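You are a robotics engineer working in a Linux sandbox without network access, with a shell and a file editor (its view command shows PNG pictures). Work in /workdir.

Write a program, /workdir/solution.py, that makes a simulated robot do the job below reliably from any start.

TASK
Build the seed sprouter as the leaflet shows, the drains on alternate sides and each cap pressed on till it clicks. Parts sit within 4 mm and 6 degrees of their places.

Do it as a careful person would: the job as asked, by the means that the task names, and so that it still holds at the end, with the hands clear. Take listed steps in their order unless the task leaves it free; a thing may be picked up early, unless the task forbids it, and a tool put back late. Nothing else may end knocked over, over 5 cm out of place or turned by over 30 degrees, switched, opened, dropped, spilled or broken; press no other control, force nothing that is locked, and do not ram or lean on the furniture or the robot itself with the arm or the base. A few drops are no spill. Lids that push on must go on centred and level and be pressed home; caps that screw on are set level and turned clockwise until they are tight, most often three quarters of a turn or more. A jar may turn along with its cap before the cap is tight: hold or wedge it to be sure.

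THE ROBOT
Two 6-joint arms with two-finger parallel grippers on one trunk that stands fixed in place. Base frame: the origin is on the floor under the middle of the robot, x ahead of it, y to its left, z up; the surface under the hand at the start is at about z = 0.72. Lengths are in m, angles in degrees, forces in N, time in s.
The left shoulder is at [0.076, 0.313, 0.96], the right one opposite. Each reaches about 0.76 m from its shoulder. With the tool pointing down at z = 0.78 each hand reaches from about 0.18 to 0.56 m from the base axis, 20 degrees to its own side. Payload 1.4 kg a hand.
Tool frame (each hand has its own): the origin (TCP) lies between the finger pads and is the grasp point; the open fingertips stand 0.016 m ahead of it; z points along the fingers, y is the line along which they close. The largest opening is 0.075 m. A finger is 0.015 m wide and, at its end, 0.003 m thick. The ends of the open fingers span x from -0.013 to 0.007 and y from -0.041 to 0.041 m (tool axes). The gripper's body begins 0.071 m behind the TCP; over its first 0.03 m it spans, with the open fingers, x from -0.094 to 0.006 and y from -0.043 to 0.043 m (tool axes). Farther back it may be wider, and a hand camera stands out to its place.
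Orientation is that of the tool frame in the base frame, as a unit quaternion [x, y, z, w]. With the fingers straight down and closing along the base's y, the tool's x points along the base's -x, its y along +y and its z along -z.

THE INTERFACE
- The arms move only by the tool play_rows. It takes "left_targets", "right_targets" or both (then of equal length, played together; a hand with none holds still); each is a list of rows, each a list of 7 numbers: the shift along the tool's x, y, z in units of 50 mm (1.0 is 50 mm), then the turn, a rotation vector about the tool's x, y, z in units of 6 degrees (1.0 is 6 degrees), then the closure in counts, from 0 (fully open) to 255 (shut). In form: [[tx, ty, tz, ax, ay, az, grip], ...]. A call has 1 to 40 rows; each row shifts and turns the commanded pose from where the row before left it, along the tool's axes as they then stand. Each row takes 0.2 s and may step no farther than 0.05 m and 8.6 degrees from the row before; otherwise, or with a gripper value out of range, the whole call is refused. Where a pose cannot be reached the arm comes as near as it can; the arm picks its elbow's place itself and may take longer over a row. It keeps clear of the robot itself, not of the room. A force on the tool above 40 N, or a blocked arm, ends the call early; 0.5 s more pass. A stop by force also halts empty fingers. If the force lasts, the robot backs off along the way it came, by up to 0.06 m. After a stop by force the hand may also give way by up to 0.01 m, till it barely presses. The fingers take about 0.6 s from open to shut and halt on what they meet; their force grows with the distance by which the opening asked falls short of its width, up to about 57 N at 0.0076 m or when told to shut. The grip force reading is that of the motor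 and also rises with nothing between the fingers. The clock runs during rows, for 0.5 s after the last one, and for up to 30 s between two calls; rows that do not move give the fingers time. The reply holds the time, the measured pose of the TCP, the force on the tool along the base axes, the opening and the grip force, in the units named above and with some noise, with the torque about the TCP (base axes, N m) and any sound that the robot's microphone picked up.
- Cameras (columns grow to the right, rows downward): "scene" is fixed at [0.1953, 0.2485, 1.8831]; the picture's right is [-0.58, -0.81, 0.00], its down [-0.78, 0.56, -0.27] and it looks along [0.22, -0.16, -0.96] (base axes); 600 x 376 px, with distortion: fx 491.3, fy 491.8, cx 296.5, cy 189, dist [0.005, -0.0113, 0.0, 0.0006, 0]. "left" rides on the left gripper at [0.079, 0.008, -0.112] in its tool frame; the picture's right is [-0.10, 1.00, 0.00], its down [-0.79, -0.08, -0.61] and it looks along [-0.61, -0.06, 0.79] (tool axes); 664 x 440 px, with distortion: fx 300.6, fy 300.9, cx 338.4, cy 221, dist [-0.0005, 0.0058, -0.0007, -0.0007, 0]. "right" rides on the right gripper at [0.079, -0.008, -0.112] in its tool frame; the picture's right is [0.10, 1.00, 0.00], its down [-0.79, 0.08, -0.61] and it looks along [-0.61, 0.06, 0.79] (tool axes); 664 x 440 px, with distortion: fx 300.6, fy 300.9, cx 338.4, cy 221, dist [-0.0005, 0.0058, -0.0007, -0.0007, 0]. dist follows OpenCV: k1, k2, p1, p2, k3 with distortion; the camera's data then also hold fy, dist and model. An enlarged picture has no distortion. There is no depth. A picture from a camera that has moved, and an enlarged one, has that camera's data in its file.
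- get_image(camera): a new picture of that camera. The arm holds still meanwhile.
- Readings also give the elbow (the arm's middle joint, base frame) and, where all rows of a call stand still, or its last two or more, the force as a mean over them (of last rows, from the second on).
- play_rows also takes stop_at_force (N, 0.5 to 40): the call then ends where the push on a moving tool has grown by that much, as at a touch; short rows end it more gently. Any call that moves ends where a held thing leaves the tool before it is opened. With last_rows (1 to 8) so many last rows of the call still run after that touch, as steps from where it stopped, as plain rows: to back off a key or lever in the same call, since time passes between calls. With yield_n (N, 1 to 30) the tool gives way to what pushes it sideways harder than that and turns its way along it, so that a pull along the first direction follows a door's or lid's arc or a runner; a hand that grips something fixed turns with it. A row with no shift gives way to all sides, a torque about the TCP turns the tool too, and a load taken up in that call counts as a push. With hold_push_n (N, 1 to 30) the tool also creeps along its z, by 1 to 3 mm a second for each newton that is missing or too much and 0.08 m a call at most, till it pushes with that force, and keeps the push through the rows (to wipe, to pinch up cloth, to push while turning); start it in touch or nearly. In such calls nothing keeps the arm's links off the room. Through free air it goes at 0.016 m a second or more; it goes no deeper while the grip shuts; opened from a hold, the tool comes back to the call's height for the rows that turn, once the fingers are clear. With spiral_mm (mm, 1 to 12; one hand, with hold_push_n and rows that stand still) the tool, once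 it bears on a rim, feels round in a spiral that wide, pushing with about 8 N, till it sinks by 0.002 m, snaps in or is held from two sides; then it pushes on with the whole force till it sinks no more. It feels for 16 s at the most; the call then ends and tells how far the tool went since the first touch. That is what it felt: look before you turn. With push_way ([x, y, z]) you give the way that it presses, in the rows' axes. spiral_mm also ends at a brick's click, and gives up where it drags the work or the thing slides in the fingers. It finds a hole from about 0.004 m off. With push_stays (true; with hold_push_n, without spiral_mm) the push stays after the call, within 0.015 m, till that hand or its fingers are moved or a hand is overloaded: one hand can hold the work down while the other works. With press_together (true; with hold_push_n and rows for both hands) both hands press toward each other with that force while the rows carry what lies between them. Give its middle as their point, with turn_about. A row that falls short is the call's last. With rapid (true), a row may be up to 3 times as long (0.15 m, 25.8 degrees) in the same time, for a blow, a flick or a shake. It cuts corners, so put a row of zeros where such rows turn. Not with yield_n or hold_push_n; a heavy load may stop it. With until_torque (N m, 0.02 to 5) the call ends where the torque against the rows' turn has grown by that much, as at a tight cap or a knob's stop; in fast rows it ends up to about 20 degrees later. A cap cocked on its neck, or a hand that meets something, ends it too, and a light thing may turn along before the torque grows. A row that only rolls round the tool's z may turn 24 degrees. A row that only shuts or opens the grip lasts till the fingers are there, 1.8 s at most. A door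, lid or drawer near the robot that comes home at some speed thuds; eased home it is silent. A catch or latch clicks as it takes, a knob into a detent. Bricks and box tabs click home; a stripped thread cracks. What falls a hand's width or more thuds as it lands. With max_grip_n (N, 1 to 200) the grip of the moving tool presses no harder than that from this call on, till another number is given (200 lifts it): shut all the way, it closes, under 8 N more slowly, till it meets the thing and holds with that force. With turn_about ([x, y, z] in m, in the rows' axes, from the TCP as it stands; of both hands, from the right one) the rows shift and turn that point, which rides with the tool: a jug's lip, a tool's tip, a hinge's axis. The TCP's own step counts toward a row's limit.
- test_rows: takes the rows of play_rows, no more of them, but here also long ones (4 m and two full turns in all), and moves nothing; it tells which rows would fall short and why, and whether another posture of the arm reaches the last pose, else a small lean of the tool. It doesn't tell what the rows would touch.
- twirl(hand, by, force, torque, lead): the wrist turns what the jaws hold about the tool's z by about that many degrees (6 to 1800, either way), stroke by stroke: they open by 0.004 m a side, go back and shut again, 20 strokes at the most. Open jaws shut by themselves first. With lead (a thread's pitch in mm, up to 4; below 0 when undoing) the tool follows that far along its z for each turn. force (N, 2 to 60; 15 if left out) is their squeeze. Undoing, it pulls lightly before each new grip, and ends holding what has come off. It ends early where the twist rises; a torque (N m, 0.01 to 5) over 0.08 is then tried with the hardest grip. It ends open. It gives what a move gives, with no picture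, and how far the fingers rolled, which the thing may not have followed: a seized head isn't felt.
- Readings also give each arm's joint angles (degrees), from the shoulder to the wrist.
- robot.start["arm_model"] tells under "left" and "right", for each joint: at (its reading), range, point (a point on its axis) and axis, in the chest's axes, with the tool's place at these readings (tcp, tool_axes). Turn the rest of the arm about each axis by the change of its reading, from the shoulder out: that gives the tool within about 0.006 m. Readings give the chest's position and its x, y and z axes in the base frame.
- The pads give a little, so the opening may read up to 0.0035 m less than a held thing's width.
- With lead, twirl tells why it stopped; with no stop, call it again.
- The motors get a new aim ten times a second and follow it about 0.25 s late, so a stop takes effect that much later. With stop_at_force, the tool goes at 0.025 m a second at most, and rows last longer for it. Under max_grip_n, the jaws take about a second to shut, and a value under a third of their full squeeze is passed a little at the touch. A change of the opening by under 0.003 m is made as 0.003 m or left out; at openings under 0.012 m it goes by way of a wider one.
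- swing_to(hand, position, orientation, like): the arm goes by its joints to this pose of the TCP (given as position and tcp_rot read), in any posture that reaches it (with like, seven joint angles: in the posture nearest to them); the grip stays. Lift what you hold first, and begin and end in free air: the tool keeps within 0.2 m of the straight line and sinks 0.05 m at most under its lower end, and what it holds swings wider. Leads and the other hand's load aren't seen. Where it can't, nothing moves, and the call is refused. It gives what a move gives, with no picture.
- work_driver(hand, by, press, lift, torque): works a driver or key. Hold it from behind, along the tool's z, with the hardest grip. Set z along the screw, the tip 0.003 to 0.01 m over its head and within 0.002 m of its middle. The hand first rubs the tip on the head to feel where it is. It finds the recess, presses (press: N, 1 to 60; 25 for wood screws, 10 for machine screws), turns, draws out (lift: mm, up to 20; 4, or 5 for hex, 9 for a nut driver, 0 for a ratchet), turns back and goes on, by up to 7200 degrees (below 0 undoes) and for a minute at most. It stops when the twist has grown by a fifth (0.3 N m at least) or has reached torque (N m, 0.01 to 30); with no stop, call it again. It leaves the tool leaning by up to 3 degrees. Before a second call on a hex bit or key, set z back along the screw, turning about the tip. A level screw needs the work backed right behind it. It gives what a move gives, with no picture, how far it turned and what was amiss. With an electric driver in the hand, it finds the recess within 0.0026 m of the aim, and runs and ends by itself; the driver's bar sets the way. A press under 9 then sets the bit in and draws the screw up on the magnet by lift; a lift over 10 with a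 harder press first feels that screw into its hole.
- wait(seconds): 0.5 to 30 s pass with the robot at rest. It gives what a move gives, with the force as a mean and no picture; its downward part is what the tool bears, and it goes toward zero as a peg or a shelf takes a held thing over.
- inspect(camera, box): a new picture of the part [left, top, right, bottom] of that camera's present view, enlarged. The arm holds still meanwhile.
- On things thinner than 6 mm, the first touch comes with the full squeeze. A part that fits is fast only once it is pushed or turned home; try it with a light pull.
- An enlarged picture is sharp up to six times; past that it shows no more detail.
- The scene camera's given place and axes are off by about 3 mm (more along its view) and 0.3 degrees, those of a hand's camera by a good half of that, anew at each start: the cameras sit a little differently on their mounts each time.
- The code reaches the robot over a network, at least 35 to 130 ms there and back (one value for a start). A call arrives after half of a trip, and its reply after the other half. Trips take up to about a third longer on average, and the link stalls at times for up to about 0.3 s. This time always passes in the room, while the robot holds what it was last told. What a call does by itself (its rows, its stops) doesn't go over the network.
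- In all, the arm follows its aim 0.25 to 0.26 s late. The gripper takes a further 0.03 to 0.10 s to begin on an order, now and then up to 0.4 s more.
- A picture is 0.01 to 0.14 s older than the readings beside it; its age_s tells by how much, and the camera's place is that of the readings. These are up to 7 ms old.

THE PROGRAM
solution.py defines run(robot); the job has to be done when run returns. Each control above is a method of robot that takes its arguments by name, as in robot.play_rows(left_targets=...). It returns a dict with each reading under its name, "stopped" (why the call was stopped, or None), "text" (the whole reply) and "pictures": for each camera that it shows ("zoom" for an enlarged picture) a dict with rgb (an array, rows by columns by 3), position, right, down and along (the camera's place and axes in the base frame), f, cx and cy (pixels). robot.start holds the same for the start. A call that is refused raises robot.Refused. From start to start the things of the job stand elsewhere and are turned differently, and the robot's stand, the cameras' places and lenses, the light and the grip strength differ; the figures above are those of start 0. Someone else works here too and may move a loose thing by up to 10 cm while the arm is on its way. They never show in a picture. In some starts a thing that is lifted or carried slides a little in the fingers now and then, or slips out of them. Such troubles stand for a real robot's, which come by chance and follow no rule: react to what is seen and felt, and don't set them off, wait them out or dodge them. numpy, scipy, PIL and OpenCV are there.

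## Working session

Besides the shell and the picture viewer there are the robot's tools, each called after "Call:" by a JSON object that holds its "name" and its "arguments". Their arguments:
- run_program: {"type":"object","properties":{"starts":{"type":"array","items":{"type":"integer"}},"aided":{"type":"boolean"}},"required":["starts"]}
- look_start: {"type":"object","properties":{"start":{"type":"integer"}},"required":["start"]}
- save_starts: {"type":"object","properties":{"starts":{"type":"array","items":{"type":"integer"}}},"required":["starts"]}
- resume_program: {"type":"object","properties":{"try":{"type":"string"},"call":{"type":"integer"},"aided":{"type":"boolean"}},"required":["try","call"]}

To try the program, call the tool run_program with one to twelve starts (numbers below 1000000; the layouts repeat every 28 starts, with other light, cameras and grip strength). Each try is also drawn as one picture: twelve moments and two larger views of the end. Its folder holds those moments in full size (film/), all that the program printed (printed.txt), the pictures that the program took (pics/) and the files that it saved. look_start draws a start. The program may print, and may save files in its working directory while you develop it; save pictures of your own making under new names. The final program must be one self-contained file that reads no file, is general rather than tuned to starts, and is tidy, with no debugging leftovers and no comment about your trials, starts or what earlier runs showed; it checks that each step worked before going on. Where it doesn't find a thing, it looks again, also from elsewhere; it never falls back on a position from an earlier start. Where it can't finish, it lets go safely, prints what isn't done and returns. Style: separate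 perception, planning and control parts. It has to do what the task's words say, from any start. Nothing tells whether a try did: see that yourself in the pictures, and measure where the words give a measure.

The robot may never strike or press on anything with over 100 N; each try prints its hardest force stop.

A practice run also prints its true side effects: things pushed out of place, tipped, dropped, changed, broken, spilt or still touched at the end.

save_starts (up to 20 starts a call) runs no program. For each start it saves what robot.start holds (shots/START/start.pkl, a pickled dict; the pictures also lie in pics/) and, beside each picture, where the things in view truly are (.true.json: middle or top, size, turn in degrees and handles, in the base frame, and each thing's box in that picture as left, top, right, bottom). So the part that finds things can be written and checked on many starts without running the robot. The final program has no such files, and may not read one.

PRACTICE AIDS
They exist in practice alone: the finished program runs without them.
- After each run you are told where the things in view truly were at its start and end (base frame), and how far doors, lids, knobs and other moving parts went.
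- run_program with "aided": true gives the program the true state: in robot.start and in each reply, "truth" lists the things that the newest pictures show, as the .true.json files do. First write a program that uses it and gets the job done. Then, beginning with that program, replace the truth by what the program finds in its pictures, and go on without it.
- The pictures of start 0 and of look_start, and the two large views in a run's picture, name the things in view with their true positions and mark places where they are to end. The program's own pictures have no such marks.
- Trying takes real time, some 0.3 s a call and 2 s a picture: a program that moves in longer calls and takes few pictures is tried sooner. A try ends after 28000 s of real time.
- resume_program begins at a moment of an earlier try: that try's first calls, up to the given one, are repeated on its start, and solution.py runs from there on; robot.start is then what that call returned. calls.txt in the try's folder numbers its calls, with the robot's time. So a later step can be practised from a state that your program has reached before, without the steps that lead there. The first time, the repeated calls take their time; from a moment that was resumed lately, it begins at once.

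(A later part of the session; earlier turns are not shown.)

```bash
cd /workdir/dev; cat p2_fit.py p3_find.py
```

```text
# ======================================================================================
# Perception
# ======================================================================================


# Each colour's range of hue (degrees), saturation and value.
COLOURS = {"red": ((-22, 14), (0.45, 1), (0.2, 1)), "yellow": ((36, 64), (0.5, 1), (0.4, 1)),
           "wood": ((16, 46), (0.33, 0.9), (0.12, 0.85)), "green": ((72, 150), (0.35, 1), (0.1, 1)),
           "blue": ((190, 230), (0.4, 1), (0.15, 1)), "white": ((-30, 330), (0, 0.22), (0.35, 1))}


def to_hsv(rgb):
    """Hue from -30 to 330 degrees, so that red is in one piece; saturation; value."""
    hsv = cv2.cvtColor(np.clip(rgb, 0, 1).astype(np.float32), cv2.COLOR_RGB2HSV)
    hsv[..., 0] = (hsv[..., 0] + 30) % 360 - 30
    return hsv


def resemblance(tones, colour):
    """From 0 to 1: how well these tones pass for the colour, in shade or sheen too."""
    if colour == "wood":
        return np.maximum(resemblance(tones, "yellow"), resemblance(tones, "white"))
    hue, saturation, value = np.moveaxis(to_hsv(tones ** 2), -1, 0)
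    if colour == "white":
        return np.clip((0.5 - saturation) / 0.15, 0, 1) * np.clip((value - 0.12) / 0.1, 0, 1)
    low, high = COLOURS[colour][0]
    return np.clip((saturation - 0.12) / 0.13, 0, 1) * (hue > low - 20) * (hue < high + 15)


class Picture:
    """A camera's view: its lens, the best guess of its true pose, its pixels, and what the grippers hide."""

    def __init__(self, data, camera):
        self.camera = camera
        self.rgb = np.asarray(data["rgb"])
        self.height, self.width = self.rgb.shape[:2]
        u, _, v = np.linalg.svd(np.column_stack([data["right"], data["down"], data["along"]]))
        self.read_pose = pose(u @ v, data["position"])
        self.pose = self.read_pose
        self.focal = np.array([data["f"], data.get("fy", data["f"])], float)
        self.centre = np.array([data["cx"], data["cy"]], float) - 0.5
        self.lens = np.array(data.get("dist", np.zeros(5)), float)
        self.tones = cv2.GaussianBlur(np.sqrt(self.rgb.astype(np.float32) / 255), (0, 0), 0.6)
        self.hidden = np.zeros((self.height, self.width), np.uint8)

    def moved(self, frame):
        """The same lens at another pose, to foresee what it would show."""
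        view = copy.copy(self)
        view.pose, view.hidden = frame, np.zeros_like(self.hidden)
        return view

    @property
    def eye(self):
        return self.pose[:3, 3]

    def project(self, points):
        """The pixels at which these points show."""
        local = apply(inverse(self.pose), points)
        depth = np.maximum(local[..., 2], 5 * MM)
        x, y = local[..., 0] / depth, local[..., 1] / depth
        k1, k2, p1, p2, k3 = self.lens
        r = np.minimum(x * x + y * y, 3.0)
        gain = 1 + r * (k1 + r * (k2 + r * k3))
        return np.stack([x * gain + p2 * r + 2 * (p1 * x * y + p2 * x * x) * (r < 3),
                         y * gain + p1 * r + 2 * (p2 * x * y + p1 * y * y) * (r < 3)], -1) * self.focal + self.centre

    def rays(self, pixels):
        """The directions in which these pixels look."""
        plain = (np.asarray(pixels, float).reshape(-1, 1, 2) - self.centre) / self.focal
        plain = cv2.undistortPoints(plain, np.eye(3), self.lens).reshape(-1, 2)
        ways = np.c_[plain, np.ones(len(plain))] @ self.pose[:3, :3].T
        return ways / np.linalg.norm(ways, axis=1)[:, None]

    def on_level(self, pixels, z):
        """Where these pixels' rays meet a level plane."""
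        ways = self.rays(pixels)
        return self.eye + ways * ((z - self.eye[2]) / np.minimum(ways[:, 2], -0.02))[:, None]

    def shows(self, pixels, border=3):
        """Which pixels are in the picture and not hidden by the arms."""
        column, row = np.round(np.clip(pixels, -1, 1e4)).astype(int).T
        inside = (column >= border) & (column < self.width - border) & (row >= border) & (row < self.height - border)
        return inside & (self.hidden[np.clip(row, 0, self.height - 1), np.clip(column, 0, self.width - 1)] == 0)

    def hide(self, hulls, margin):
        """Marks convex bodies (corner points in the base frame), grown by the margin, as hiding."""
        for corners in hulls:
            depth = apply(inverse(self.pose), corners)[:, 2]
            if depth.min() > 15 * MM:
                outline = cv2.convexHull(np.clip(self.project(corners), -5000, 5000).round().astype(np.int32))
                cv2.fillConvexPoly(self.hidden, outline, 1)
                cv2.polylines(self.hidden, [outline], True, 1, max(1, int(2 * margin * self.focal[0] / depth.mean())))


def sample(image, pixels):
    pixels = pixels.astype(np.float32)
    return cv2.remap(image, pixels[..., 0], pixels[..., 1], cv2.INTER_LINEAR, borderMode=cv2.BORDER_REPLICATE)


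def hidden_by(bodies, points, eye):
    """Which of the points these bodies hide from the eye."""
    hidden = np.zeros(len(points), bool)
    for shape, frame in bodies:
        back = inverse(frame)
        hidden |= shape.hides(apply(back, points), apply(back, eye))
    return hidden


def visible_edges(picture, shape, frame, others=()):
    """The part's edge points (base frame) that should show, with their tangents and kinds."""
    eye = apply(inverse(frame), picture.eye)
    points, tangents, kinds = shape.edges(eye)
    keep = ~shape.hides(points, eye)
    points = apply(frame, points)
    keep &= ~hidden_by(others, points, picture.eye)
    keep &= picture.shows(picture.project(points)) & ((points - picture.eye) @ picture.pose[:3, 2] > 20 * MM)
    return points[keep], tangents[keep] @ frame[:3, :3].T, kinds[keep]


class EdgeEvidence:
    """For each visible edge point of a part: the picture's edges across it, and how a step moves it."""

    CANDIDATES = 5

    def __init__(self, picture, shape, frame, doubt, others):
        points, tangents, self.kinds = visible_edges(picture, shape, frame, others)
        self.count = len(points)
        if not self.count:
            return
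        pixels = picture.project(points)
        along = picture.project(points + 0.1 * MM * tangents) - pixels
        along /= np.linalg.norm(along, axis=1)[:, None] + 1e-12
        across = np.c_[-along[:, 1], along[:, 0]]
        slope = np.stack([((picture.project(points + 0.01 * MM * axis) - pixels) * across).sum(1) / (0.01 * MM)
                          for axis in np.eye(3)], 1)
        self.jacobian = np.c_[slope, np.cross(points - frame[:3, 3], slope)]
        sway = np.sqrt(np.einsum("ni,ij,nj->n", self.jacobian, doubt, self.jacobian))
        per_mm = float(np.median(np.linalg.norm(slope, axis=1))) * MM
        self.grain = max(1.0, per_mm / 3.5)
        self.reach = float(np.clip(2.5 * np.percentile(sway, 80), 4, 45 * self.grain))
        self.jacobian /= self.grain
        self.worth = np.where(self.kinds == MAIN, 1.0, 0.6)
        back, aside = inverse(frame), slope / np.linalg.norm(slope, axis=1)[:, None] * 0.8 * MM
        covered = [shape.hides(apply(back, points + way * aside), apply(back, picture.eye), behind=True)
                   for way in (-1, 1)]
        self._find_candidates(picture, pixels, along, across, per_mm, covered, shape.colour)

    def _find_candidates(self, picture, pixels, along, across, per_mm, covered, colour):
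        """Keeps the strongest edges across each point, and favours those with the part's colour on its side."""
        gap = int(round(2 * self.grain))
        width = max(3, int(round(2.2 * per_mm)))
        pad = max(gap, width)
        offsets = np.arange(-int(2 * self.reach) - pad, int(2 * self.reach) + pad + 1) * 0.5
        line = pixels[:, None] + across[:, None] * offsets[None, :, None]
        profile = np.mean([sample(picture.tones, line + along[:, None] * a) for a in (-3, -1.5, 0, 1.5, 3)], axis=0)
        size = len(offsets)

        def part(shift):
            return profile[:, pad + shift:size - pad + shift]

        response = np.linalg.norm(part(gap) - part(-gap), axis=2)
        groove = np.minimum(part(width).sum(2), part(-width).sum(2)) - part(0).sum(2)
        smooth = (part(width) + part(-width)).sum(2) / 2 - part(0).sum(2)
        ring = self.kinds == RING
        response[ring] = np.maximum(smooth, 0)[ring]
        peaks = np.zeros_like(response)
        inner = response[:, 1:-1]
        peaks[:, 1:-1] = inner * ((inner > response[:, :-2]) & (inner >= response[:, 2:]))
        peaks[ring] *= (groove > 0.3 * smooth)[ring]
        coloured = resemblance(profile, colour)
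        tint = np.maximum(covered[0][:, None] * coloured[:, :-2 * pad], covered[1][:, None] * coloured[:, 2 * pad:])
        tint = np.where((covered[0] | covered[1])[:, None], 0.4 + 0.6 * tint, 1.0).astype(np.float32)
        best = np.clip(np.argsort(-peaks * tint, axis=1)[:, :self.CANDIDATES], 1, peaks.shape[1] - 2)
        rows = np.arange(len(peaks))[:, None]
        before, at, after = response[rows, best - 1], response[rows, best], response[rows, best + 1]
        fine = np.clip(0.5 * (before - after) / np.minimum(before - 2 * at + after, -1e-9), -0.5, 0.5)
        self.offsets = offsets[pad + best] + 0.5 * fine
        strength = peaks[rows, best] ** 2
        found = pixels[:, None] + across[:, None] * self.offsets[..., None]
        shown = picture.shows(found.reshape(-1, 2), 1).reshape(best.shape)
        self.weights = strength / (strength + 0.016 ** 2) * tint[rows, best] * shown
        self.offsets = (self.offsets / self.grain).astype(np.float32)

    def likeness(self, steps, width, stride=1):
        """For each step, edge point and candidate: how well they agree."""
        moved = (steps @ self.jacobian[::stride].T).astype(np.float32)
        miss = self.offsets[None, ::stride] - moved[:, :, None]
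        return self.weights[::stride] * np.exp(-0.5 * np.minimum((miss / width) ** 2, 40))

    def gain(self, steps, width, stride):
        """For each step, how strongly the picture speaks for it."""
        return 0.25 * stride * np.log(self.likeness(steps, width, stride).max(2) + 0.25) @ self.worth[::stride]

    def normal_equations(self, steps, width):
        """For each step, the two sides of the least squares problem that improves on it."""
        like = self.likeness(steps, width)
        share = like / (like.sum(2, keepdims=True) + 0.15) * (self.worth / (4 * max(width, 0.7) ** 2))[:, None]
        return (self.jacobian.T * share.sum(2)[:, None]) @ self.jacobian, (share * self.offsets).sum(2) @ self.jacobian


class Fit:
    """A fitted pose, what the picture tells of it, and the share of each kind of edge that was found.

    Information and pull are the two sides of the normal equations for the step from the guess.
    """

    def __init__(self, guess, frame, information, pull, kinds, support):
        self.guess, self.frame, self.information, self.pull = guess, frame, information, pull
        self.seen = int((kinds == MAIN).sum())
        shown = np.array([(kinds == kind).sum() > 5 for kind in (MAIN, MINOR, RING)])
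        shares = [float(support[kinds == kind].mean()) if shown[kind] else 0.0 for kind in (MAIN, MINOR, RING)]
        self.main, self.minor, self.rings = shares
        self.score = float(np.average(shares, weights=shown * (2, 1, 1) + 1e-9))


def fit_edges(picture, shape, guess, doubt, others=()):
    """Fits the part's pose to the edges in the picture. Doubt is the covariance of the guess."""
    belief = np.linalg.inv(doubt)
    frame, search = guess, doubt
    result = Fit(guess, guess, np.zeros((6, 6)), np.zeros(6), np.zeros(0), np.zeros(0))
    for turn in range(3):
        evidence = EdgeEvidence(picture, shape, frame, search, others)
        if evidence.count < 12:
            break
        home, reach = step_between(frame, guess), evidence.reach / evidence.grain

        def merit(steps, width, stride=1):
            away = steps - home
            return evidence.gain(steps, width, stride) - 0.5 * np.einsum("ki,ij,kj->k", away, belief, away)

        steps, widths = np.zeros((1, 6)), (1.2, 0.8, 0.6, 0.6)
        if turn == 0 and reach > 4.5:
            draws = np.random.default_rng(0).standard_normal((1500, 6)) * np.linspace(0.2, 1.1, 1500)[:, None]
            draws = draws @ np.linalg.cholesky(search).T
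            coarse = max(1.5, reach / 7)
            ranked = np.argsort(-merit(draws, coarse, max(1, evidence.count // 130)))
            steps, widths = np.vstack([steps, draws[ranked[:15]]]), np.geomspace(coarse, 0.6, 12)
        for width in widths:
            information, pull = evidence.normal_equations(steps, width)
            steps = np.linalg.solve(information + belief, (pull + belief @ home)[..., None])[..., 0]
        best = int(np.argmax(merit(steps, 0.8)))
        frame = nudged(frame, steps[best])
        result = Fit(guess, frame, information[best], (information[best] + belief) @ step_between(guess, frame),
                     evidence.kinds, evidence.likeness(steps[best:best + 1], 1.0)[0].max(1))
        search = np.linalg.inv(information[best] + belief)
    return result


def fit_widely(picture, shape, guess, doubt, others):
    """Like fit_edges, but splits a doubt that is too wide for one search along its widest direction.

    A divider's long edges fit anywhere along its length, so that its ends need a finer search.
    """
    variances, ways = np.linalg.eigh(doubt[:3, :3])
    if variances[-1] < ((7 if shape in DIVIDERS else 20) * MM) ** 2:
        return fit_edges(picture, shape, guess, doubt, others)
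    widest = doubt[:, :3] @ ways[:, -1] / math.sqrt(variances[-1])
    fits = [fit_edges(picture, shape, nudged(guess, share * widest), doubt - 0.85 * np.outer(widest, widest), others)
            for share in np.linspace(-2.1, 2.1, 7)]
    return max(fits, key=lambda fit: fit.score * min(fit.seen, 80, 0.8 * max(each.seen for each in fits)))
# The corners of the area that is searched for parts.
TABLE_LOW, TABLE_HIGH = np.array([0.13, -0.62]), np.array([0.93, 0.80])


def colour_masks(picture):
    """Where each colour shows, once the camera's cast is taken out."""
    rgb = cv2.GaussianBlur(picture.rgb.astype(np.float32) / 255, (0, 0), 0.6)
    grey = rgb[(rgb.min(2) > 0.72 * rgb.max(2)) & (rgb.min(2) > 0.3)]
    if len(grey) > 2000:
        cast = np.median(grey, axis=0)
        rgb = rgb * (cast.mean() / cast)
    hsv = to_hsv(rgb)
    return {name: cv2.inRange(hsv, *np.array(ranges, float).T) // 255 for name, ranges in COLOURS.items()}


class TopView:
    """A picture laid out on a level plane, with the direction and strength of its edges."""

    CELL = 2.5 * MM

    def __init__(self, picture, z):
        self.z = z
        xs, ys = (np.arange(low, high, self.CELL) for low, high in zip(TABLE_LOW, TABLE_HIGH))
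        grid = np.stack(np.meshgrid(xs, ys, [z]), -1)[:, :, 0]
        self.pixels = picture.project(grid)
        ahead = (grid - picture.eye) @ picture.pose[:3, 2] > 30 * MM
        self.shown = (picture.shows(self.pixels.reshape(-1, 2)).reshape(ahead.shape) & ahead).astype(np.uint8)
        self.shown = cv2.erode(self.shown, np.ones((3, 3), np.uint8)).astype(np.float32)
        top = cv2.GaussianBlur(sample(picture.tones, self.pixels), (0, 0), 0.5)
        dx, dy = (cv2.Sobel(top, cv2.CV_32F, a, 1 - a, scale=1 / 8) for a in (1, 0))
        xx, yy, xy = (dx * dx).sum(2), (dy * dy).sum(2), (dx * dy).sum(2)
        self.doubled = np.dstack([xx - yy, 2 * xy]) * (self.shown / (xx + yy + 0.012 ** 2))[..., None]

    def rectangles(self, half_x, half_y, count):
        """The best places for a rectangle of this size: (score, frame), best first."""
        height, width = self.shown.shape
        best, best_yaw = np.zeros((height, width), np.float32), np.zeros((height, width), np.float32)
        for yaw in np.arange(0, 90 if half_x == half_y else 180, 6) * DEG:
            score = self._score(yaw, half_x, half_y)
            best_yaw[score > best] = yaw
            best = np.maximum(best, score)
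        best = cv2.GaussianBlur(best, (0, 0), 1.0)
        found = []
        for _ in range(count):
            _, score, _, (column, row) = cv2.minMaxLoc(best)
            x, y = TABLE_LOW + self.CELL * np.array([column, row])
            found.append((score, upright(x, y, TABLE, best_yaw[row, column])))
            cv2.circle(best, (column, row), int(20 * MM / self.CELL), 0, -1)
        return found

    def _score(self, yaw, half_x, half_y):
        """For each cell, how well all four sides of a rectangle round it lie on edges."""
        height, width = self.shown.shape
        size = int(math.hypot(height, width))
        warp = cv2.getRotationMatrix2D((width / 2, height / 2), yaw / DEG, 1)
        warp[:, 2] += ((size - width) / 2, (size - height) / 2)
        aligned = self.doubled @ np.array([math.cos(2 * yaw), math.sin(2 * yaw)], np.float32)
        aligned, shown = (cv2.warpAffine(image, warp, (size, size)) for image in (aligned, self.shown))
        sides = []
        for sign, axis, across, along in ((1, 1, half_x, half_y), (-1, 0, half_y, half_x)):
            window = (1, int(1.8 * along / self.CELL))[::sign]
            share = cv2.blur(shown, window)
            line = (cv2.blur(np.maximum(sign * aligned, 0) ** 3, window) + 0.06) / (share + 0.2) * 1.2
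            line = cv2.dilate(line, np.ones((1, 5)[::sign], np.uint8))
            sides += [np.roll(line, way * round(across / self.CELL), axis) for way in (-1, 1)]
        return cv2.warpAffine(np.prod(sides, axis=0) ** 0.25, warp, (width, height), flags=cv2.WARP_INVERSE_MAP)

    def share(self, mask, frame, half_x, half_y):
        """The share of a rectangle's shown area that the mask covers."""
        steps = np.linspace(-1, 1, 12)
        points = apply(frame, np.stack(np.meshgrid(steps * half_x, steps * half_y, [0.0]), -1).reshape(-1, 3))
        cells = ((points[:, :2] - TABLE_LOW) / self.CELL)[None]
        shown = sample(self.shown, cells)
        return float((sample(mask, sample(self.pixels, cells)) * shown).sum() / (shown.sum() + 20))


def mishap_turns(shape):
    """The ways other than level in which a fallen part may come to rest: a cap topples, the rest get propped up."""
    if shape in CAPS:
        return [rot_y(math.pi)] + [rot_z(yaw * DEG) @ rot_y(90 * DEG) for yaw in range(0, 360, 30)]
    if shape is FLAT_DIVIDER:
        on_an_end = [rot((tilt * DEG, 0, 0)) for tilt in (-9, 9, -18, 18)]
        return on_an_end + [rot_y(tilt * DEG) for tilt in (-22, 22, -45, 45)]
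    return [rot(rot_z(way * DEG)[:, 1] * 11 * DEG) for way in range(0, 360, 180 if shape is DIVIDER else 60)]


class Sighting:
    """A hint that a part rests on a level: the pixel of a point on its axis, that point's height in it, and its yaw."""

    def __init__(self, shape, pixel, level, height, yaw=0.0, score=0.0):
        self.shape, self.pixel, self.level, self.height, self.yaw, self.score = shape, pixel, level, height, yaw, score

    def frame(self, picture, turn=np.eye(3)):
        """Where the part is, if it rests turned like this."""
        turn = rot_z(self.yaw) @ turn
        mark = turn[:, 2] * self.height
        height = self.level + mark[2] - (self.shape.corners @ turn[2]).min()
        return pose(turn, picture.on_level(self.pixel, height)[0] - mark)


# The level rectangles that parts are known by: height, half sizes (mm), least share of their colour, and the parts.
OUTLINES = ((44, 64, 64, 0.5, (DISH, *TRAYS)), (9, 65, 65, 0.5, (LID,)), (3, 11, 61, 0.5, (FLAT_DIVIDER,)),
            (8, 58, 45, 0.25, HOLDERS))


def rectangle_sightings(picture, masks, shapes, levels):
    """Where the larger parts may rest: the lowest first, and of these the clearest."""
    sightings = []
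    for (z, half_x, half_y, least, group), level in itertools.product(OUTLINES, levels):
        if shapes.intersection(group):
            view = TopView(picture, level + z * MM)
            rectangles, core = view.rectangles(half_x * MM, half_y * MM, 12), (0.65 * half_x * MM, 0.65 * half_y * MM)
            for (score, frame), shape in itertools.product(rectangles, shapes.intersection(group)):
                if score > 0.42 and view.share(masks[shape.colour], frame, *core) > least:
                    pixel = picture.project((*frame[:2, 3], view.z))
                    sightings.append(Sighting(shape, pixel, level, z * MM, yaw_of(frame), score))
    return sorted(sightings, key=lambda sighting: (sighting.level, -sighting.score))


def cap_sightings(picture, masks, shapes, levels):
    """Spots of a cap's colour and size."""
    sightings = []
    for shape in shapes.intersection(CAPS):
        _, _, stats, centres = cv2.connectedComponentsWithStats(masks[shape.colour] & (1 - picture.hidden))
        for (area, pixel), level in itertools.product(zip(stats[1:, cv2.CC_STAT_AREA], centres[1:]), levels):
            place = picture.on_level(pixel, level + shape.middle[2])[0]
            way = place - picture.eye
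            slant = way @ picture.pose[:3, 2] / length(way)
            expected = shape.size[0] * shape.size[2] * 1.15 * (picture.focal[0] / length(way)) ** 2 / slant ** 3
            if 0.45 < area / expected < 1.7 and np.all((place[:2] > TABLE_LOW) & (place[:2] < TABLE_HIGH)):
                sightings.append(Sighting(shape, pixel, level, shape.middle[2]))
    return sightings


def fit_drain(picture, shape, frame, others):
    """Of a tray's four quarter turns, the fit whose rings round the drain show best; or None if that is unclear."""
    fits = sorted((fit_edges(picture, shape, frame @ pose(rot_z(turn * 90 * DEG)), spread(MM, 0.5 * DEG), others)
                   for turn in range(4)), key=lambda fit: -fit.rings)
    return fits[0] if fits[0].rings > 1.4 * fits[1].rings else None


def streak_sightings(picture, masks, trays):
    """White streaks within the trays that have these frames: dividers that may have fallen in."""
    steps, sightings = np.arange(-60, 61, 2) * MM, []
    for frame in trays:
        grid = apply(frame, np.stack(np.meshgrid(steps, steps, [22 * MM]), -1)[:, :, 0])
        white = sample(masks["white"] & (1 - picture.hidden), picture.project(grid))
        _, labels, stats, _ = cv2.connectedComponentsWithStats(white)
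        for label in 1 + np.flatnonzero(stats[1:, cv2.CC_STAT_AREA] > 150):
            middle = grid[labels == label].mean(0)
            way = np.linalg.svd(grid[labels == label] - middle, full_matrices=False)[2][0]
            yaw = math.atan2(-way[0], way[1])
            sightings.append(Sighting(FLAT_DIVIDER, picture.project(middle), frame[2, 3] + FLOOR * MM, 3 * MM, yaw))
    return sightings


def stands_out(picture, frame, others):
    """Whether a flat divider at this frame faces the camera and is whiter than what shows round it."""
    steps, sight = [], picture.eye - frame[:3, 3]
    for way, run in ((1, 0, 0), (0, 54, 0)), ((-1, 0, 0), (0, 54, 0)), ((0, 1, 0), (7, 0, 0)), ((0, -1, 0), (7, 0, 0)):
        edge = way * FLAT_DIVIDER.size / 2 + np.linspace(-MM, MM, 12)[:, None] * run
        lines = [edge + (out * np.array(way) + z * UP) * MM for out, z in ((-3, 3), (3, 3), (3, 0))]
        points = apply(frame, np.vstack(lines))
        pixels = picture.project(points)
        shown = (picture.shows(pixels) & ~hidden_by(others, points + 3 * MM * UP, picture.eye)).reshape(3, -1).all(0)
        white = sample(picture.tones, pixels[None])[0].min(1).reshape(3, -1)
        steps.append(np.percentile((white[0] - white[1:].min(0))[shown], 30) if shown.sum() > 3 else None)
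    facing = sight @ frame[:3, 2] > 0.4 * length(sight)
    return facing and None not in steps[:2] and all(step is None or step > 0.03 for step in steps)


# What stands tall round the parts: its shape, its stance over a spot, and the ranges of x and y that are searched.
FIXTURES = ((leaflet_shape(), pose(rot_y(29.8 * DEG)) @ pose(None, (0.1, 0, 0)), (0.55, 0.9), (-0.3, 0.36)),
            (crock_shape(), pose(), (0.5, 1.0), (-0.6, 0.8)),
            (wall_shape(), pose(None, (0, 0.1, 0)), (0.5, 0.51), (0.5, 0.86)))


def find_fixture(pictures, shape, stance, xs, ys, others):
    """The frame of a fixture: its best fit in one of the pictures that the rest of them bear out; or None."""
    spots = [(x, y, TABLE) for x in np.arange(*xs, 0.05) for y in np.arange(*ys, 0.05)]
    for picture in pictures:
        coloured = sample(colour_masks(picture)[shape.colour], picture.project(np.array([spots])))[0]
        fits = [fit_edges(picture, shape, shifted(stance, spot), on_table(shape, 22 * MM, 6 * DEG), others)
                for spot, likely in zip(spots, coloured) if likely or shape.colour == "white"]
        for fit in sorted(fits, key=lambda fit: -fit.main * min(fit.seen, 70))[:1]:
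            checks = [fit_edges(each, shape, fit.frame, spread(4 * MM, 0.5 * DEG), others) for each in pictures]
            if sum(check.seen * (check.main - 0.8) for check in checks) > 8:
                return fit.frame
    return None


def convincing(picture, shape, fit, others, fallen):
    """Whether a fit in an enlarged picture shows that the part is there."""
    if shape is FLAT_DIVIDER:
        return fit.seen >= 50 and fit.main > 0.62 and stands_out(picture, fit.frame, others)
    return fit.seen >= 30 and fit.main > 0.66 + 0.08 * fallen and (shape in CAPS or fit.minor > 0.45)
```

```bash
cd /workdir/dev; cat p4_world.py
```

```text
class Part:
    """One part. Its frame is in the base frame, or in the tool frame while a hand holds it."""

    def __init__(self, shape, frame, states):
        self.shape, self.frame, self.states = shape, frame, states
        self.hand, self.built = None, False
        self.picked_at = frame[:3, 3]


def arm_doubt():
    """The covariance of an arm's joint offsets and of its base's step.

    The wrist's offsets are the large ones. Each comes with a step of the base that makes up for
    it at the fingertips, as long as these point down.
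    """
    joints = np.array([0.3, 0.5, 0.6, 4.0, 1.8, 2.6]) * DEG
    ways = np.diag(np.r_[joints, np.array([3, 2.5, 3]) * MM, np.array([0.3, 0.5, 0.15]) * DEG])
    ways[6:9, 3:6] = np.array([[15.8, 0, 0], [0, 2.3, -1.5], [-2.6, 0, 0]]) * MM
    ways[0, 4] = 0.5 * DEG
    return ways @ ways.T


class World:
    """A Kalman filter over the parts' poses and over how far the hands and cameras are from their readings.

    An arm's error is made of offsets of its joints, a step of its base, and a sway of the tool that
    fades and is drawn anew as the arm moves. Each camera sits a little off its given mount.
    """

    SAG = np.r_[0, 0.8 * DEG, np.zeros(6), -2 * MM, 0, -0.8 * DEG, 0]
    SWAY = spread(1.3 * MM, 0.35 * DEG)
    SWAY_FADES = 45 * DEG
    PINCHED = spread((MM, 0.3 * MM, MM), (0.5 * DEG, DEG, 0.5 * DEG))
    FIT_FLAW = spread(0.25 * MM, 0.15 * DEG)
    FIT_TRUST = 0.3

    def __init__(self, start):
        self.doubt = np.zeros((0, 0))
        self.arm_states = {hand: self._grow(block_diag(arm_doubt(), self.SWAY)) for hand in HANDS}
        self.mount_states = {hand: self._grow(spread(1.5 * MM, 0.2 * DEG)) for hand in HANDS}
        self.mount_states["scene"] = self._grow(spread(4 * MM, 0.3 * DEG))
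        self.error = np.zeros(len(self.doubt))
        for hand in HANDS:
            self.error[self.arm_states[hand][:12]] = self.SAG
        self.parts, self.fixtures, self.read, self.opening, self.force = [], [], {}, {}, {}
        self.note(start)
        self.lens = {camera: Picture(data, camera) for camera, data in start["pictures"].items()}
        self.given_mount = {camera: inverse(self.read.get(camera, pose())) @ lens.read_pose
                            for camera, lens in self.lens.items()}

    def _grow(self, doubt):
        """Adds states with this covariance, and gives their indices."""
        self.doubt = block_diag(self.doubt, doubt) if len(self.doubt) else doubt
        return np.arange(len(self.doubt) - len(doubt), len(self.doubt))

    def _remap(self, states, rows, noise):
        """Replaces these states by linear combinations of all states, plus noise."""
        change = np.eye(len(self.doubt))
        change[states] = rows
        self.doubt = change @ self.doubt @ change.T
        self.doubt[np.ix_(states, states)] += noise

    def _rows(self, states, block):
        rows = np.zeros((6, len(self.doubt)))
        rows[:, states] = block
        return rows

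    def note(self, reply):
        """Takes in the readings of a reply."""
        self.time = reply["time_s"]
        for hand in HANDS:
            read = pose(Rotation.from_quat(reply[hand + "_tcp_rot"]).as_matrix(), reply[hand + "_position"])
            moved = length(self.joints(hand) - ARMS[hand].solve(read)) if hand in self.read else 0.0
            if moved > 0.3 * DEG:
                kept, sway = math.exp(-moved / self.SWAY_FADES), self.arm_states[hand][12:]
                self.error[sway] *= kept
                self._remap(sway, self._rows(sway, kept * np.eye(6)), (1 - kept ** 2) * self.SWAY)
            self.read[hand], self.opening[hand] = read, reply[hand + "_opening"]
            self.force[hand] = np.array(reply[hand + "_force"])

    def joints(self, hand):
        return ARMS[hand].solve(self.read[hand])

    def _arm_error(self, hand):
        """The joints' offsets, and the frames that act before and after the arm's model."""
        offsets, footing, sway = self.error[self.arm_states[hand]].reshape(3, 6)
        base = pose(None, ARMS[hand].base)
        return offsets, nudged(base, footing) @ inverse(base), nudged(pose(), sway)

    def tools_at(self, hand, joints):
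        """Where the tool truly is at these readings of the joints."""
        offsets, before, after = self._arm_error(hand)
        return before @ ARMS[hand].chain(joints + offsets)[0] @ after

    def links_at(self, hand, joints):
        """Where the balls that cover the links truly are at these readings of the joints."""
        offsets, before, _ = self._arm_error(hand)
        return apply(before, ARMS[hand].balls(joints + offsets))

    def joints_for(self, hand, tools):
        """The readings of the joints at which the tool is truly at these poses."""
        offsets, before, after = self._arm_error(hand)
        return ARMS[hand].solve(inverse(before) @ tools @ inverse(after)) - offsets

    def reading_for(self, hand, tool):
        """The reading of the tool's pose at which it is truly at this one."""
        return ARMS[hand].chain(self.joints_for(hand, tool))[0]

    def tool(self, hand):
        """Where the tool truly is."""
        return self.tools_at(hand, self.joints(hand))

    def mount(self, camera):
        """The camera's true pose on its tool, or in the room."""
        return nudged(self.given_mount[camera], self.error[self.mount_states[camera]])

    def _carrier(self, camera):
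        return self.tool(camera) if camera in HANDS else pose()

    def camera_pose(self, camera):
        return self._carrier(camera) @ self.mount(camera)

    def frame(self, part):
        """The part's pose in the base frame."""
        return self.tool(part.hand) @ part.frame if part.hand else part.frame

    def bodies(self, without=()):
        """Shape and frame of the fixtures, and of all parts but these."""
        return [(part.shape, self.frame(part)) for part in self.parts if part not in without] + self.fixtures

    def loose(self, shape=None):
        """The parts that are neither built in nor held."""
        return [part for part in self.parts if not part.built and not part.hand and shape in (None, part.shape)]

    def held(self, hand):
        return next((part for part in self.parts if part.hand == hand), None)

    def dish(self):
        return next(part for part in self.parts if part.shape is DISH)

    def summit(self):
        """The stack's top layer, or None before it is begun."""
        layers = [part for part in self.parts if part.built and part.shape in (DISH, LID, *TRAYS)]
        return max(layers, key=lambda part: part.frame[2, 3], default=None)

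    def levels(self):
        """The heights at which a fallen part may rest: the table, and floors and rims on it or on the stack."""
        feet = [TABLE] + [part.frame[2, 3] for part in [self.summit()] if part]
        return [TABLE] + [foot + height * MM for foot in feet for height in (FLOOR, RIM)]

    def slots(self):
        """The frames at which a divider may stand: in the holder's empty slots, and in the top seed tray."""
        frames = [part.frame @ upright(slot * MM, 0, 8 * MM) for part in self.loose() if part.shape in HOLDERS
                  for slot in HOLDER_SLOTS if slot not in part.shape.slots]
        top = self.summit()
        return frames + [top.frame @ upright(0, 0, FLOOR * MM)] if top and top.shape is SEED_TRAY else frames

    def lengthwise(self, divider, slack):
        """The slack made wider along a divider's length, or nil that way if it stands between the top tray's walls."""
        way, tray = np.r_[divider.frame[:3, 1], 0, 0, 0], self.summit()
        penned = tray and length((self.frame(divider) - tray.frame)[:3, 3] - FLOOR * MM * UP) < 28 * MM
        if penned and divider.shape is DIVIDER:
            across = np.eye(6) - np.outer(way, way)
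            return across @ slack @ across
        return slack + np.outer(way, way) * (7 * MM) ** 2

    def mask(self, picture, tools=None):
        """Marks what the arms hide in the picture, where they are or with their tools at the given poses."""
        for hand in HANDS:
            tool = (tools or {}).get(hand, self.tool(hand))
            picture.hide([apply(tool, hull) for hull in gripper_hulls(self.opening[hand])],
                         (1.5 if hand == picture.camera else 2) * MM)
            if hand != picture.camera:
                picture.hide(link_hulls(self.links_at(hand, self.joints_for(hand, tool))),
                             (10 if picture.camera in HANDS else 32) * MM)
        return picture

    def view(self, camera):
        """What the camera should show now."""
        return self.mask(self.lens[camera].moved(self.camera_pose(camera)))

    def adopt(self, camera, data):
        """Makes a picture of a camera's reply."""
        picture = Picture(data, camera)
        if camera in HANDS:
            self.read[camera] = picture.read_pose @ inverse(self.given_mount[camera])
        picture.pose = self.camera_pose(camera)
        return self.mask(picture)

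    def review(self, picture):
        """Corrects the pose of an earlier picture by all that has been learnt of its camera since."""
        camera = picture.camera
        read = picture.read_pose @ inverse(self.given_mount[camera])
        carrier = self.tools_at(camera, ARMS[camera].solve(read)) if camera in HANDS else read
        picture.pose = carrier @ self.mount(camera)
        return picture

    def _tool_rows(self, hand, point):
        """How the states move a point that rides on a hand."""
        arm, tool = ARMS[hand], self.tool(hand)
        by_joints = arm.jacobian(self.joints(hand) + self._arm_error(hand)[0])
        at_tool = np.hstack([by_joints, lever(arm.base, tool[:3, 3]), axes_of(tool)])
        return self._rows(self.arm_states[hand], lever(tool[:3, 3], point) @ at_tool)

    def _camera_rows(self, camera, point):
        """How the states move a point that rides on a camera."""
        rows = self._rows(self.mount_states[camera],
                          lever(self.camera_pose(camera)[:3, 3], point) @ axes_of(self._carrier(camera)))
        return rows + self._tool_rows(camera, point) if camera in HANDS else rows

    def _part_rows(self, part):
        """How the states move a part."""
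        if not part.hand:
            return self._rows(part.states, np.eye(6))
        in_hand = self._rows(part.states, axes_of(self.tool(part.hand)))
        return in_hand + self._tool_rows(part.hand, self.frame(part)[:3, 3])

    def _seen_rows(self, camera, part):
        """How the states move a part as a camera sees it."""
        return self._part_rows(part) - self._camera_rows(camera, self.frame(part)[:3, 3])

    def camera_doubt(self, camera, point):
        rows = self._camera_rows(camera, point)
        return rows @ self.doubt @ rows.T

    def seen_doubt(self, camera, part, slack=None):
        """The covariance of the part's pose as this camera sees it, were it loosened by the slack."""
        rows = self._seen_rows(camera, part)
        doubt = rows @ self.doubt @ rows.T + self.FIT_FLAW
        return doubt if slack is None else doubt + rows[:, part.states] @ slack @ rows[:, part.states].T

    def vagueness(self, camera, part):
        """How far, in the least known direction, the part may be from where this camera expects it."""
        return math.sqrt(np.linalg.eigvalsh(self.seen_doubt(camera, part)[:3, :3])[-1])

    def absorb(self, picture, part, fit):
        """Corrects all states by a fit of this part in this picture, in two rounds since the first step may be long."""
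        total = np.zeros(len(self.doubt))
        for _ in range(2):
            moved = self.camera_pose(picture.camera) @ inverse(picture.pose)
            rows, turn = self._seen_rows(picture.camera, part), axes_of(moved)
            information = self.FIT_TRUST * turn @ fit.information @ turn.T
            to_guess = step_between(self.frame(part), moved @ fit.guess)
            pull = self.FIT_TRUST * turn @ fit.pull + information @ (to_guess + rows @ total)
            gain = self.doubt @ rows.T @ np.linalg.inv(np.eye(6) + information @ self.seen_doubt(picture.camera, part))
            change, total = gain @ pull - total, gain @ pull
            self.error += change[:len(self.error)]
            for other in self.parts:
                other.frame = nudged(other.frame, change[other.states])
        self.doubt -= gain @ information @ rows @ self.doubt
        self.doubt = (self.doubt + self.doubt.T) / 2
        picture.pose = self.camera_pose(picture.camera)

    def add(self, shape, frame, doubt):
        self.parts.append(Part(shape, frame, self._grow(doubt)))
        return self.parts[-1]

    def loosen(self, part, doubt, fellows=()):
        """The part may have moved by this much, and these others along with it."""
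        states = np.unique([each.states for each in (part, *fellows)])
        self.doubt[np.ix_(states, states)] += np.tile(doubt, (len(states) // 6,) * 2)

    def reset(self, part, frame, doubt):
        """Forgets what was known of the part's pose."""
        part.frame = frame
        self._remap(part.states, 0.0, doubt)

    def hand_over(self, part, hand):
        """From now on the part rides on this hand, or with None stands in the room, where it is now."""
        frame, rows = self.frame(part), self._part_rows(part)
        if hand:
            part.picked_at = frame[:3, 3]
            rows = axes_of(self.tool(hand)).T @ (rows - self._tool_rows(hand, frame[:3, 3]))
            frame = inverse(self.tool(hand)) @ frame
        part.hand, part.frame = hand, frame
        self._remap(part.states, rows, 0.0)

    def pinch(self, part, hand, grasp):
        """The hand has shut on the part near this grasp, and so has centred it and laid it flat to the pads."""
        self.hand_over(part, hand)
        ideal = inverse(grasp)
        spin = np.outer(ideal[:3, 2], ideal[:3, 2]) * (part.shape is LID)
        to_part = lever(PADS, ideal[:3, 3])
        kept = to_part @ block_diag(np.diag([1.0, 0.0, 1.0]), np.diag([0.0, 1.0, 0.0]) + spin) @ np.linalg.inv(to_part)
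        part.frame = nudged(ideal, kept @ step_between(ideal, part.frame))
        noise = self.PINCHED + block_diag(np.zeros((3, 3)), spin * (2 * DEG) ** 2)
        self._remap(part.states, self._rows(part.states, kept), to_part @ noise @ to_part.T)


def slide(part, scale=1.0):
    """How far a held part may have slid between the pads."""
    to_part = lever(PADS, part.frame[:3, 3])
    return to_part @ spread((3 * MM, 0.3 * MM, 3 * MM), (0.4 * DEG, 5 * DEG, 0.4 * DEG)) @ to_part.T * scale ** 2


def on_table(shape, shift, turn):
    """The doubt about a part that stands level, if it may be shifted and turned by this much."""
    return spread((shift, shift, 0.15 * MM), (0.1 * DEG, 0.1 * DEG, turn if shape.period else 0.1 * DEG))


def nudge(part):
    """How far a part may have been pushed, or if it is held, have slid."""
    if part.hand:
        return slide(part)
    return spread(3 * MM, 2 * DEG) if tilt_of(part.frame) > 3 * DEG else on_table(part.shape, 3 * MM, 2 * DEG)


def shown_share(picture, shape, frame, others=()):
    """The share of the part's main edges, of those facing the camera, that the picture should show."""
    eye = apply(inverse(frame), picture.eye)
    points, _, kinds = shape.edges(eye)
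    facing = (kinds[~shape.hides(points, eye)] == MAIN).sum()
    return (visible_edges(picture, shape, frame, others)[2] == MAIN).sum() / max(facing, 1)


class Eyes:
    """Takes pictures, finds parts in them and keeps the world up to date."""

    FEWEST, FEWEST_TO_MOVE = 16, 36
    SURE = 0.62
    ASKEW = spread(3 * MM, (4 * DEG, 4 * DEG, DEG))

    def __init__(self, robot, world):
        self.robot, self.world = robot, world
        self.album = collections.deque(maxlen=12)

    def picture(self, camera):
        return self.world.adopt(camera, self.robot.get_image(camera=camera)["pictures"][camera])

    def close_up(self, camera, points, margin):
        """An enlarged picture round these points, as far as they are in view."""
        view = self.world.view(camera)
        size = np.array([view.width, view.height], float)
        pixels = view.project(points)
        pad = margin * view.focal[0] / length(points.mean(0) - view.eye)
        low, high = np.clip(pixels.min(0) - pad, 0, size), np.clip(pixels.max(0) + pad, 0, size)
        half = size / 2 * np.clip(((high - low) / size).max(), 1 / 6, 1)
        if half[0] > 0.45 * size[0]:
            return self.picture(camera)
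        middle = np.clip((low + high) / 2, half, size - half)
        box = [int(round(value)) for value in np.r_[middle - half, middle + half]]
        return self.world.adopt(camera, self.robot.inspect(camera=camera, box=box)["pictures"]["zoom"])

    def fit(self, picture, part, slack=None, least=0.5):
        """Fits a known part. Tells whether it was there, or None if the picture leaves that open.

        Slack is how far the part may have been displaced; it counts only if the picture speaks for it.
        With less than the least share of its main edges found, the part is not there.
        """
        world = self.world
        frame, others = world.frame(part), world.bodies(without=[part])
        fit = fit_widely(picture, part.shape, frame, 2 * world.seen_doubt(picture.camera, part), others)
        fewest = self.FEWEST if part.shape in CAPS else self.FEWEST_TO_MOVE
        if slack is not None and fit.seen >= fewest and fit.score < 0.9:
            slack = world.lengthwise(part, slack) if part.shape in DIVIDERS else slack
            wider = fit_widely(picture, part.shape, frame, 2 * world.seen_doubt(picture.camera, part, slack), others)
            if wider.seen >= fewest and wider.main >= self.SURE and wider.score > fit.score + 0.08:
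                world.loosen(part, slack)
                fit = wider
        if fit.seen >= self.FEWEST and fit.main >= self.SURE:
            world.absorb(picture, part, fit)
            return True
        barred = part.shape in CAPS and not part.hand and shown_share(picture, part.shape, frame, others) < 0.6
        return None if fit.seen < fewest or fit.main >= least or barred else False

    def look(self, camera, part, slack=None, least=0.5):
        """Measures the part in an enlarged picture. Tells what fit tells."""
        world = self.world
        others = world.bodies(without=[part])
        points, _, kinds = visible_edges(world.view(camera), part.shape, world.frame(part), others)
        if (kinds == MAIN).sum() < self.FEWEST:
            return None
        sway = np.sqrt(np.diag(world.seen_doubt(camera, part, slack))[:3]).max()
        return self.fit(self.close_up(camera, points, 5 * MM + 2.5 * sway), part, slack, least)

    def compare(self, camera, part, base):
        """Measures a held part and the base under it in one picture, the better shown first.

        Tells what fit tells of each.
        """
        world, slacks = self.world, {part: slide(part), base: nudge(base)}
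        corners = np.vstack([apply(world.frame(each), each.shape.corners) for each in slacks])
        picture = self.close_up(camera, corners, 8 * MM)
        shown = {each: shown_share(picture, each.shape, world.frame(each), world.bodies([each])) for each in slacks}
        found = {each: self.fit(picture, each, slacks[each]) for each in sorted(slacks, key=lambda each: -shown[each])}
        return found[part], found[base]

    def follow(self, camera, top):
        """Seeks the stack's top part round its last place, and moves all built parts with it.

        Tells whether it was found.
        """
        world, picture = self.world, self.picture(camera)
        stack = [part for part in world.parts if part.built or part is top]
        height = FLOOR * MM if top.shape is LID else top.shape.size[2]
        for _, frame in TopView(picture, top.frame[2, 3] + height).rectangles(64 * MM, 64 * MM, 8):
            turn = wrap(yaw_of(frame) - yaw_of(top.frame), 90 * DEG)
            guess = upright(*frame[:2, 3], top.frame[2, 3], yaw_of(top.frame) + turn)
            fit = fit_edges(picture, top.shape, guess, spread(5 * MM, (DEG, DEG, 3 * DEG)), world.bodies(without=stack))
            if length((guess - top.frame)[:3, 3]) < 0.14 and fit.seen >= 60 and fit.main > 0.75 and fit.minor > 0.45:
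                change = levelled(fit.frame, 0.0) @ inverse(levelled(top.frame, 0.0))
                for part in stack:
                    part.frame = change @ part.frame
                    world.loosen(part, nudge(part))
                return True
        return False

    def in_view(self, camera, part):
        """Whether the camera should see enough of a standing part to tell if it is there."""
        return self._well_shown(self.world.view(camera), part.shape, part.frame, [part], 0.4)

    def scan(self, camera, wanted, fallen=False):
        """Looks over all that the camera shows for the wanted shapes. Adds what it finds, and gives those shapes.

        Known parts come first, since they tell where the camera truly is. Fallen parts may lie any
        way round, and on other parts.
        """
        world, view, found = self.world, self.world.view(camera), []
        known = [part for part in world.parts if part.shape not in CAPS
                 and self._well_shown(view, part.shape, world.frame(part), [part])]
        for part in sorted(known, key=lambda part: length(world.frame(part)[:3, 3] - view.eye))[:2]:
            self.look(camera, part)
        picture, levels = self.picture(camera), world.levels() if fallen else [TABLE]
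        self.album.append(picture)
        masks, shapes = colour_masks(picture), {FLAT_DIVIDER if shape is DIVIDER else shape for shape in wanted}
        sightings = [Sighting(DIVIDER, picture.project(slot[:3, 3]), slot[2, 3], 0.0, yaw_of(slot))
                     for slot in world.slots()]
        if FLAT_DIVIDER in shapes:
            trays = [part.frame for part in world.loose() + [world.summit()] if part and part.shape in TRAYS]
            sightings += streak_sightings(picture, masks, trays)
        sightings += rectangle_sightings(picture, masks, shapes, levels) + cap_sightings(picture, masks, shapes, levels)
        for sighting in sightings:
            shape = kind_of(sighting.shape)
            if found.count(shape) < wanted.count(shape) and self._confirm(picture, sighting, fallen):
                found.append(shape)
        return found

    def find_fixtures(self):
        """Finds the tall things round the parts in the last scans' pictures, so that the arms can keep clear."""
        world = self.world
        pictures, world.fixtures = [world.review(picture) for picture in self.album], []
        for shape, *search in FIXTURES:
            frame = find_fixture(pictures, shape, *search, world.bodies())
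            world.fixtures += [(shape, frame)] * (frame is not None)

    def _well_shown(self, picture, shape, frame, without=(), share=0.62):
        way = frame[:3, 3] - picture.eye
        return -way[2] > 0.42 * length(way) and shown_share(picture, shape, frame, self.world.bodies(without)) > share

    def _confirm(self, picture, sighting, fallen):
        """Checks a sighting, first in its own picture and then in an enlarged one, and adds the part."""
        world, shape, others = self.world, sighting.shape, self.world.bodies()
        picture.pose = world.camera_pose(picture.camera)
        guesses = [sighting.frame(picture)] + [sighting.frame(picture, turn) for turn in mishap_turns(shape) if fallen]
        place = guesses[0][:3, 3]
        unsure, ray = world.camera_doubt(picture.camera, place), (place - picture.eye) / (place - picture.eye)[2]
        known = self._taken(shape, guesses[0], math.sqrt(unsure[0, 0] + unsure[1, 1]))
        if known or not self._well_shown(picture, shape, guesses[0]):
            return False
        height_doubt = unsure[2, 2] + (sighting.level > TABLE) * (1.5 * MM) ** 2
        doubt = 2 * block_diag(np.outer(ray, ray) * height_doubt, unsure[3:5, 3:5], 0.0)
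        doubt += spread((4 * MM, 4 * MM, 0.5 * MM), (0.2 * DEG, 0.2 * DEG, 3 * DEG))
        if shape not in CAPS:
            rough = self._best_fit(picture, shape, guesses, doubt, fallen)
            if not rough or rough.main < 0.45 + 0.15 * fallen:
                return False
            doubt += (tilt_of(rough.frame) > 2 * DEG) * self.ASKEW
            guesses, doubt = [rough.frame], np.linalg.inv(0.03 * rough.information + np.linalg.inv(doubt))
        close = self.close_up(picture.camera, apply(guesses[0], shape.corners), 10 * MM)
        fit = self._best_fit(close, shape, guesses, doubt, fallen)
        if fit and shape in TRAYS:
            fit = fit_drain(close, shape, fit.frame, others)
        if not fit or not convincing(close, shape, fit, others, fallen):
            return False
        if fallen and (fit.frame[2, 3] > TABLE + 4 * MM or tilt_of(fit.frame) > 3 * DEG):
            part = world.add(shape, fit.frame, spread((60 * MM, 60 * MM, 4 * MM), (4 * DEG, 4 * DEG, 20 * DEG)))
        else:
            part = world.add(shape, levelled(fit.frame, TABLE), on_table(shape, 60 * MM, 20 * DEG))
        world.absorb(close, part, fit)
        return True

    def _best_fit(self, picture, shape, guesses, doubt, fallen):
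        """The best fit from these guesses that leaves the part in a possible place, or None.

        Later guesses have to fit clearly better.
        """
        best, bound, fitter = None, 0.0, fit_widely if shape in DIVIDERS else fit_edges
        for index, guess in enumerate(guesses):
            if bound >= 0.93 or fallen and not self._rests(shape, guess, 8 * MM):
                continue
            wide = doubt + bool(index) * (spread(MM, (0, 0, 10 * DEG)) if shape in CAPS else self.ASKEW)
            fit = fitter(picture, shape, guess, wide, self.world.bodies())
            score = fit.score + 0.07 * (not index)
            if score > bound and not self._taken(shape, fit.frame):
                if not fallen or self._rests(shape, fit.frame, 3 * MM):
                    best, bound = fit, score
        return best

    def _taken(self, shape, frame, doubt=0.0):
        """Whether a known part of the same kind or size is at this place."""
        for other, other_frame in self.world.bodies():
            apart = apply(other_frame, other.middle) - apply(frame, shape.middle)
            alike = other is shape or min(other.size[:2].min(), shape.size[:2].min()) > 100 * MM
            across = 0.3 * (shape.size[0] + other.size[0]) + (2 * doubt if other is shape else 0)
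            over = max(0.3 * (shape.size[2] + other.size[2]), 8 * MM)
            if alike and abs(apart[2]) < over and length(apart[:2]) < across:
                return True
        return False

    def _rests(self, shape, frame, leeway):
        """Whether a part could rest there, give or take the leeway: something bears it, and it goes through nothing."""
        if shape is DIVIDER:
            return tilt_of(frame) < 16 * DEG
        bodies = self.world.bodies()
        heights = np.linspace(leeway + 2 * MM, -leeway - 2 * MM - shape.points[:, 2].min(), 8)
        touches = gaps(apply(frame, shape.points) + heights[:, None, None] * UP, bodies) < 1.5 * MM
        core = shape.middle + (shape.points - shape.middle) * np.clip(1 - 4 * leeway / shape.size, 0.3, 1)
        return (touches.any(0) & ~touches[0]).any() and gaps(apply(frame, core) + leeway * UP, bodies).min() > 0
```

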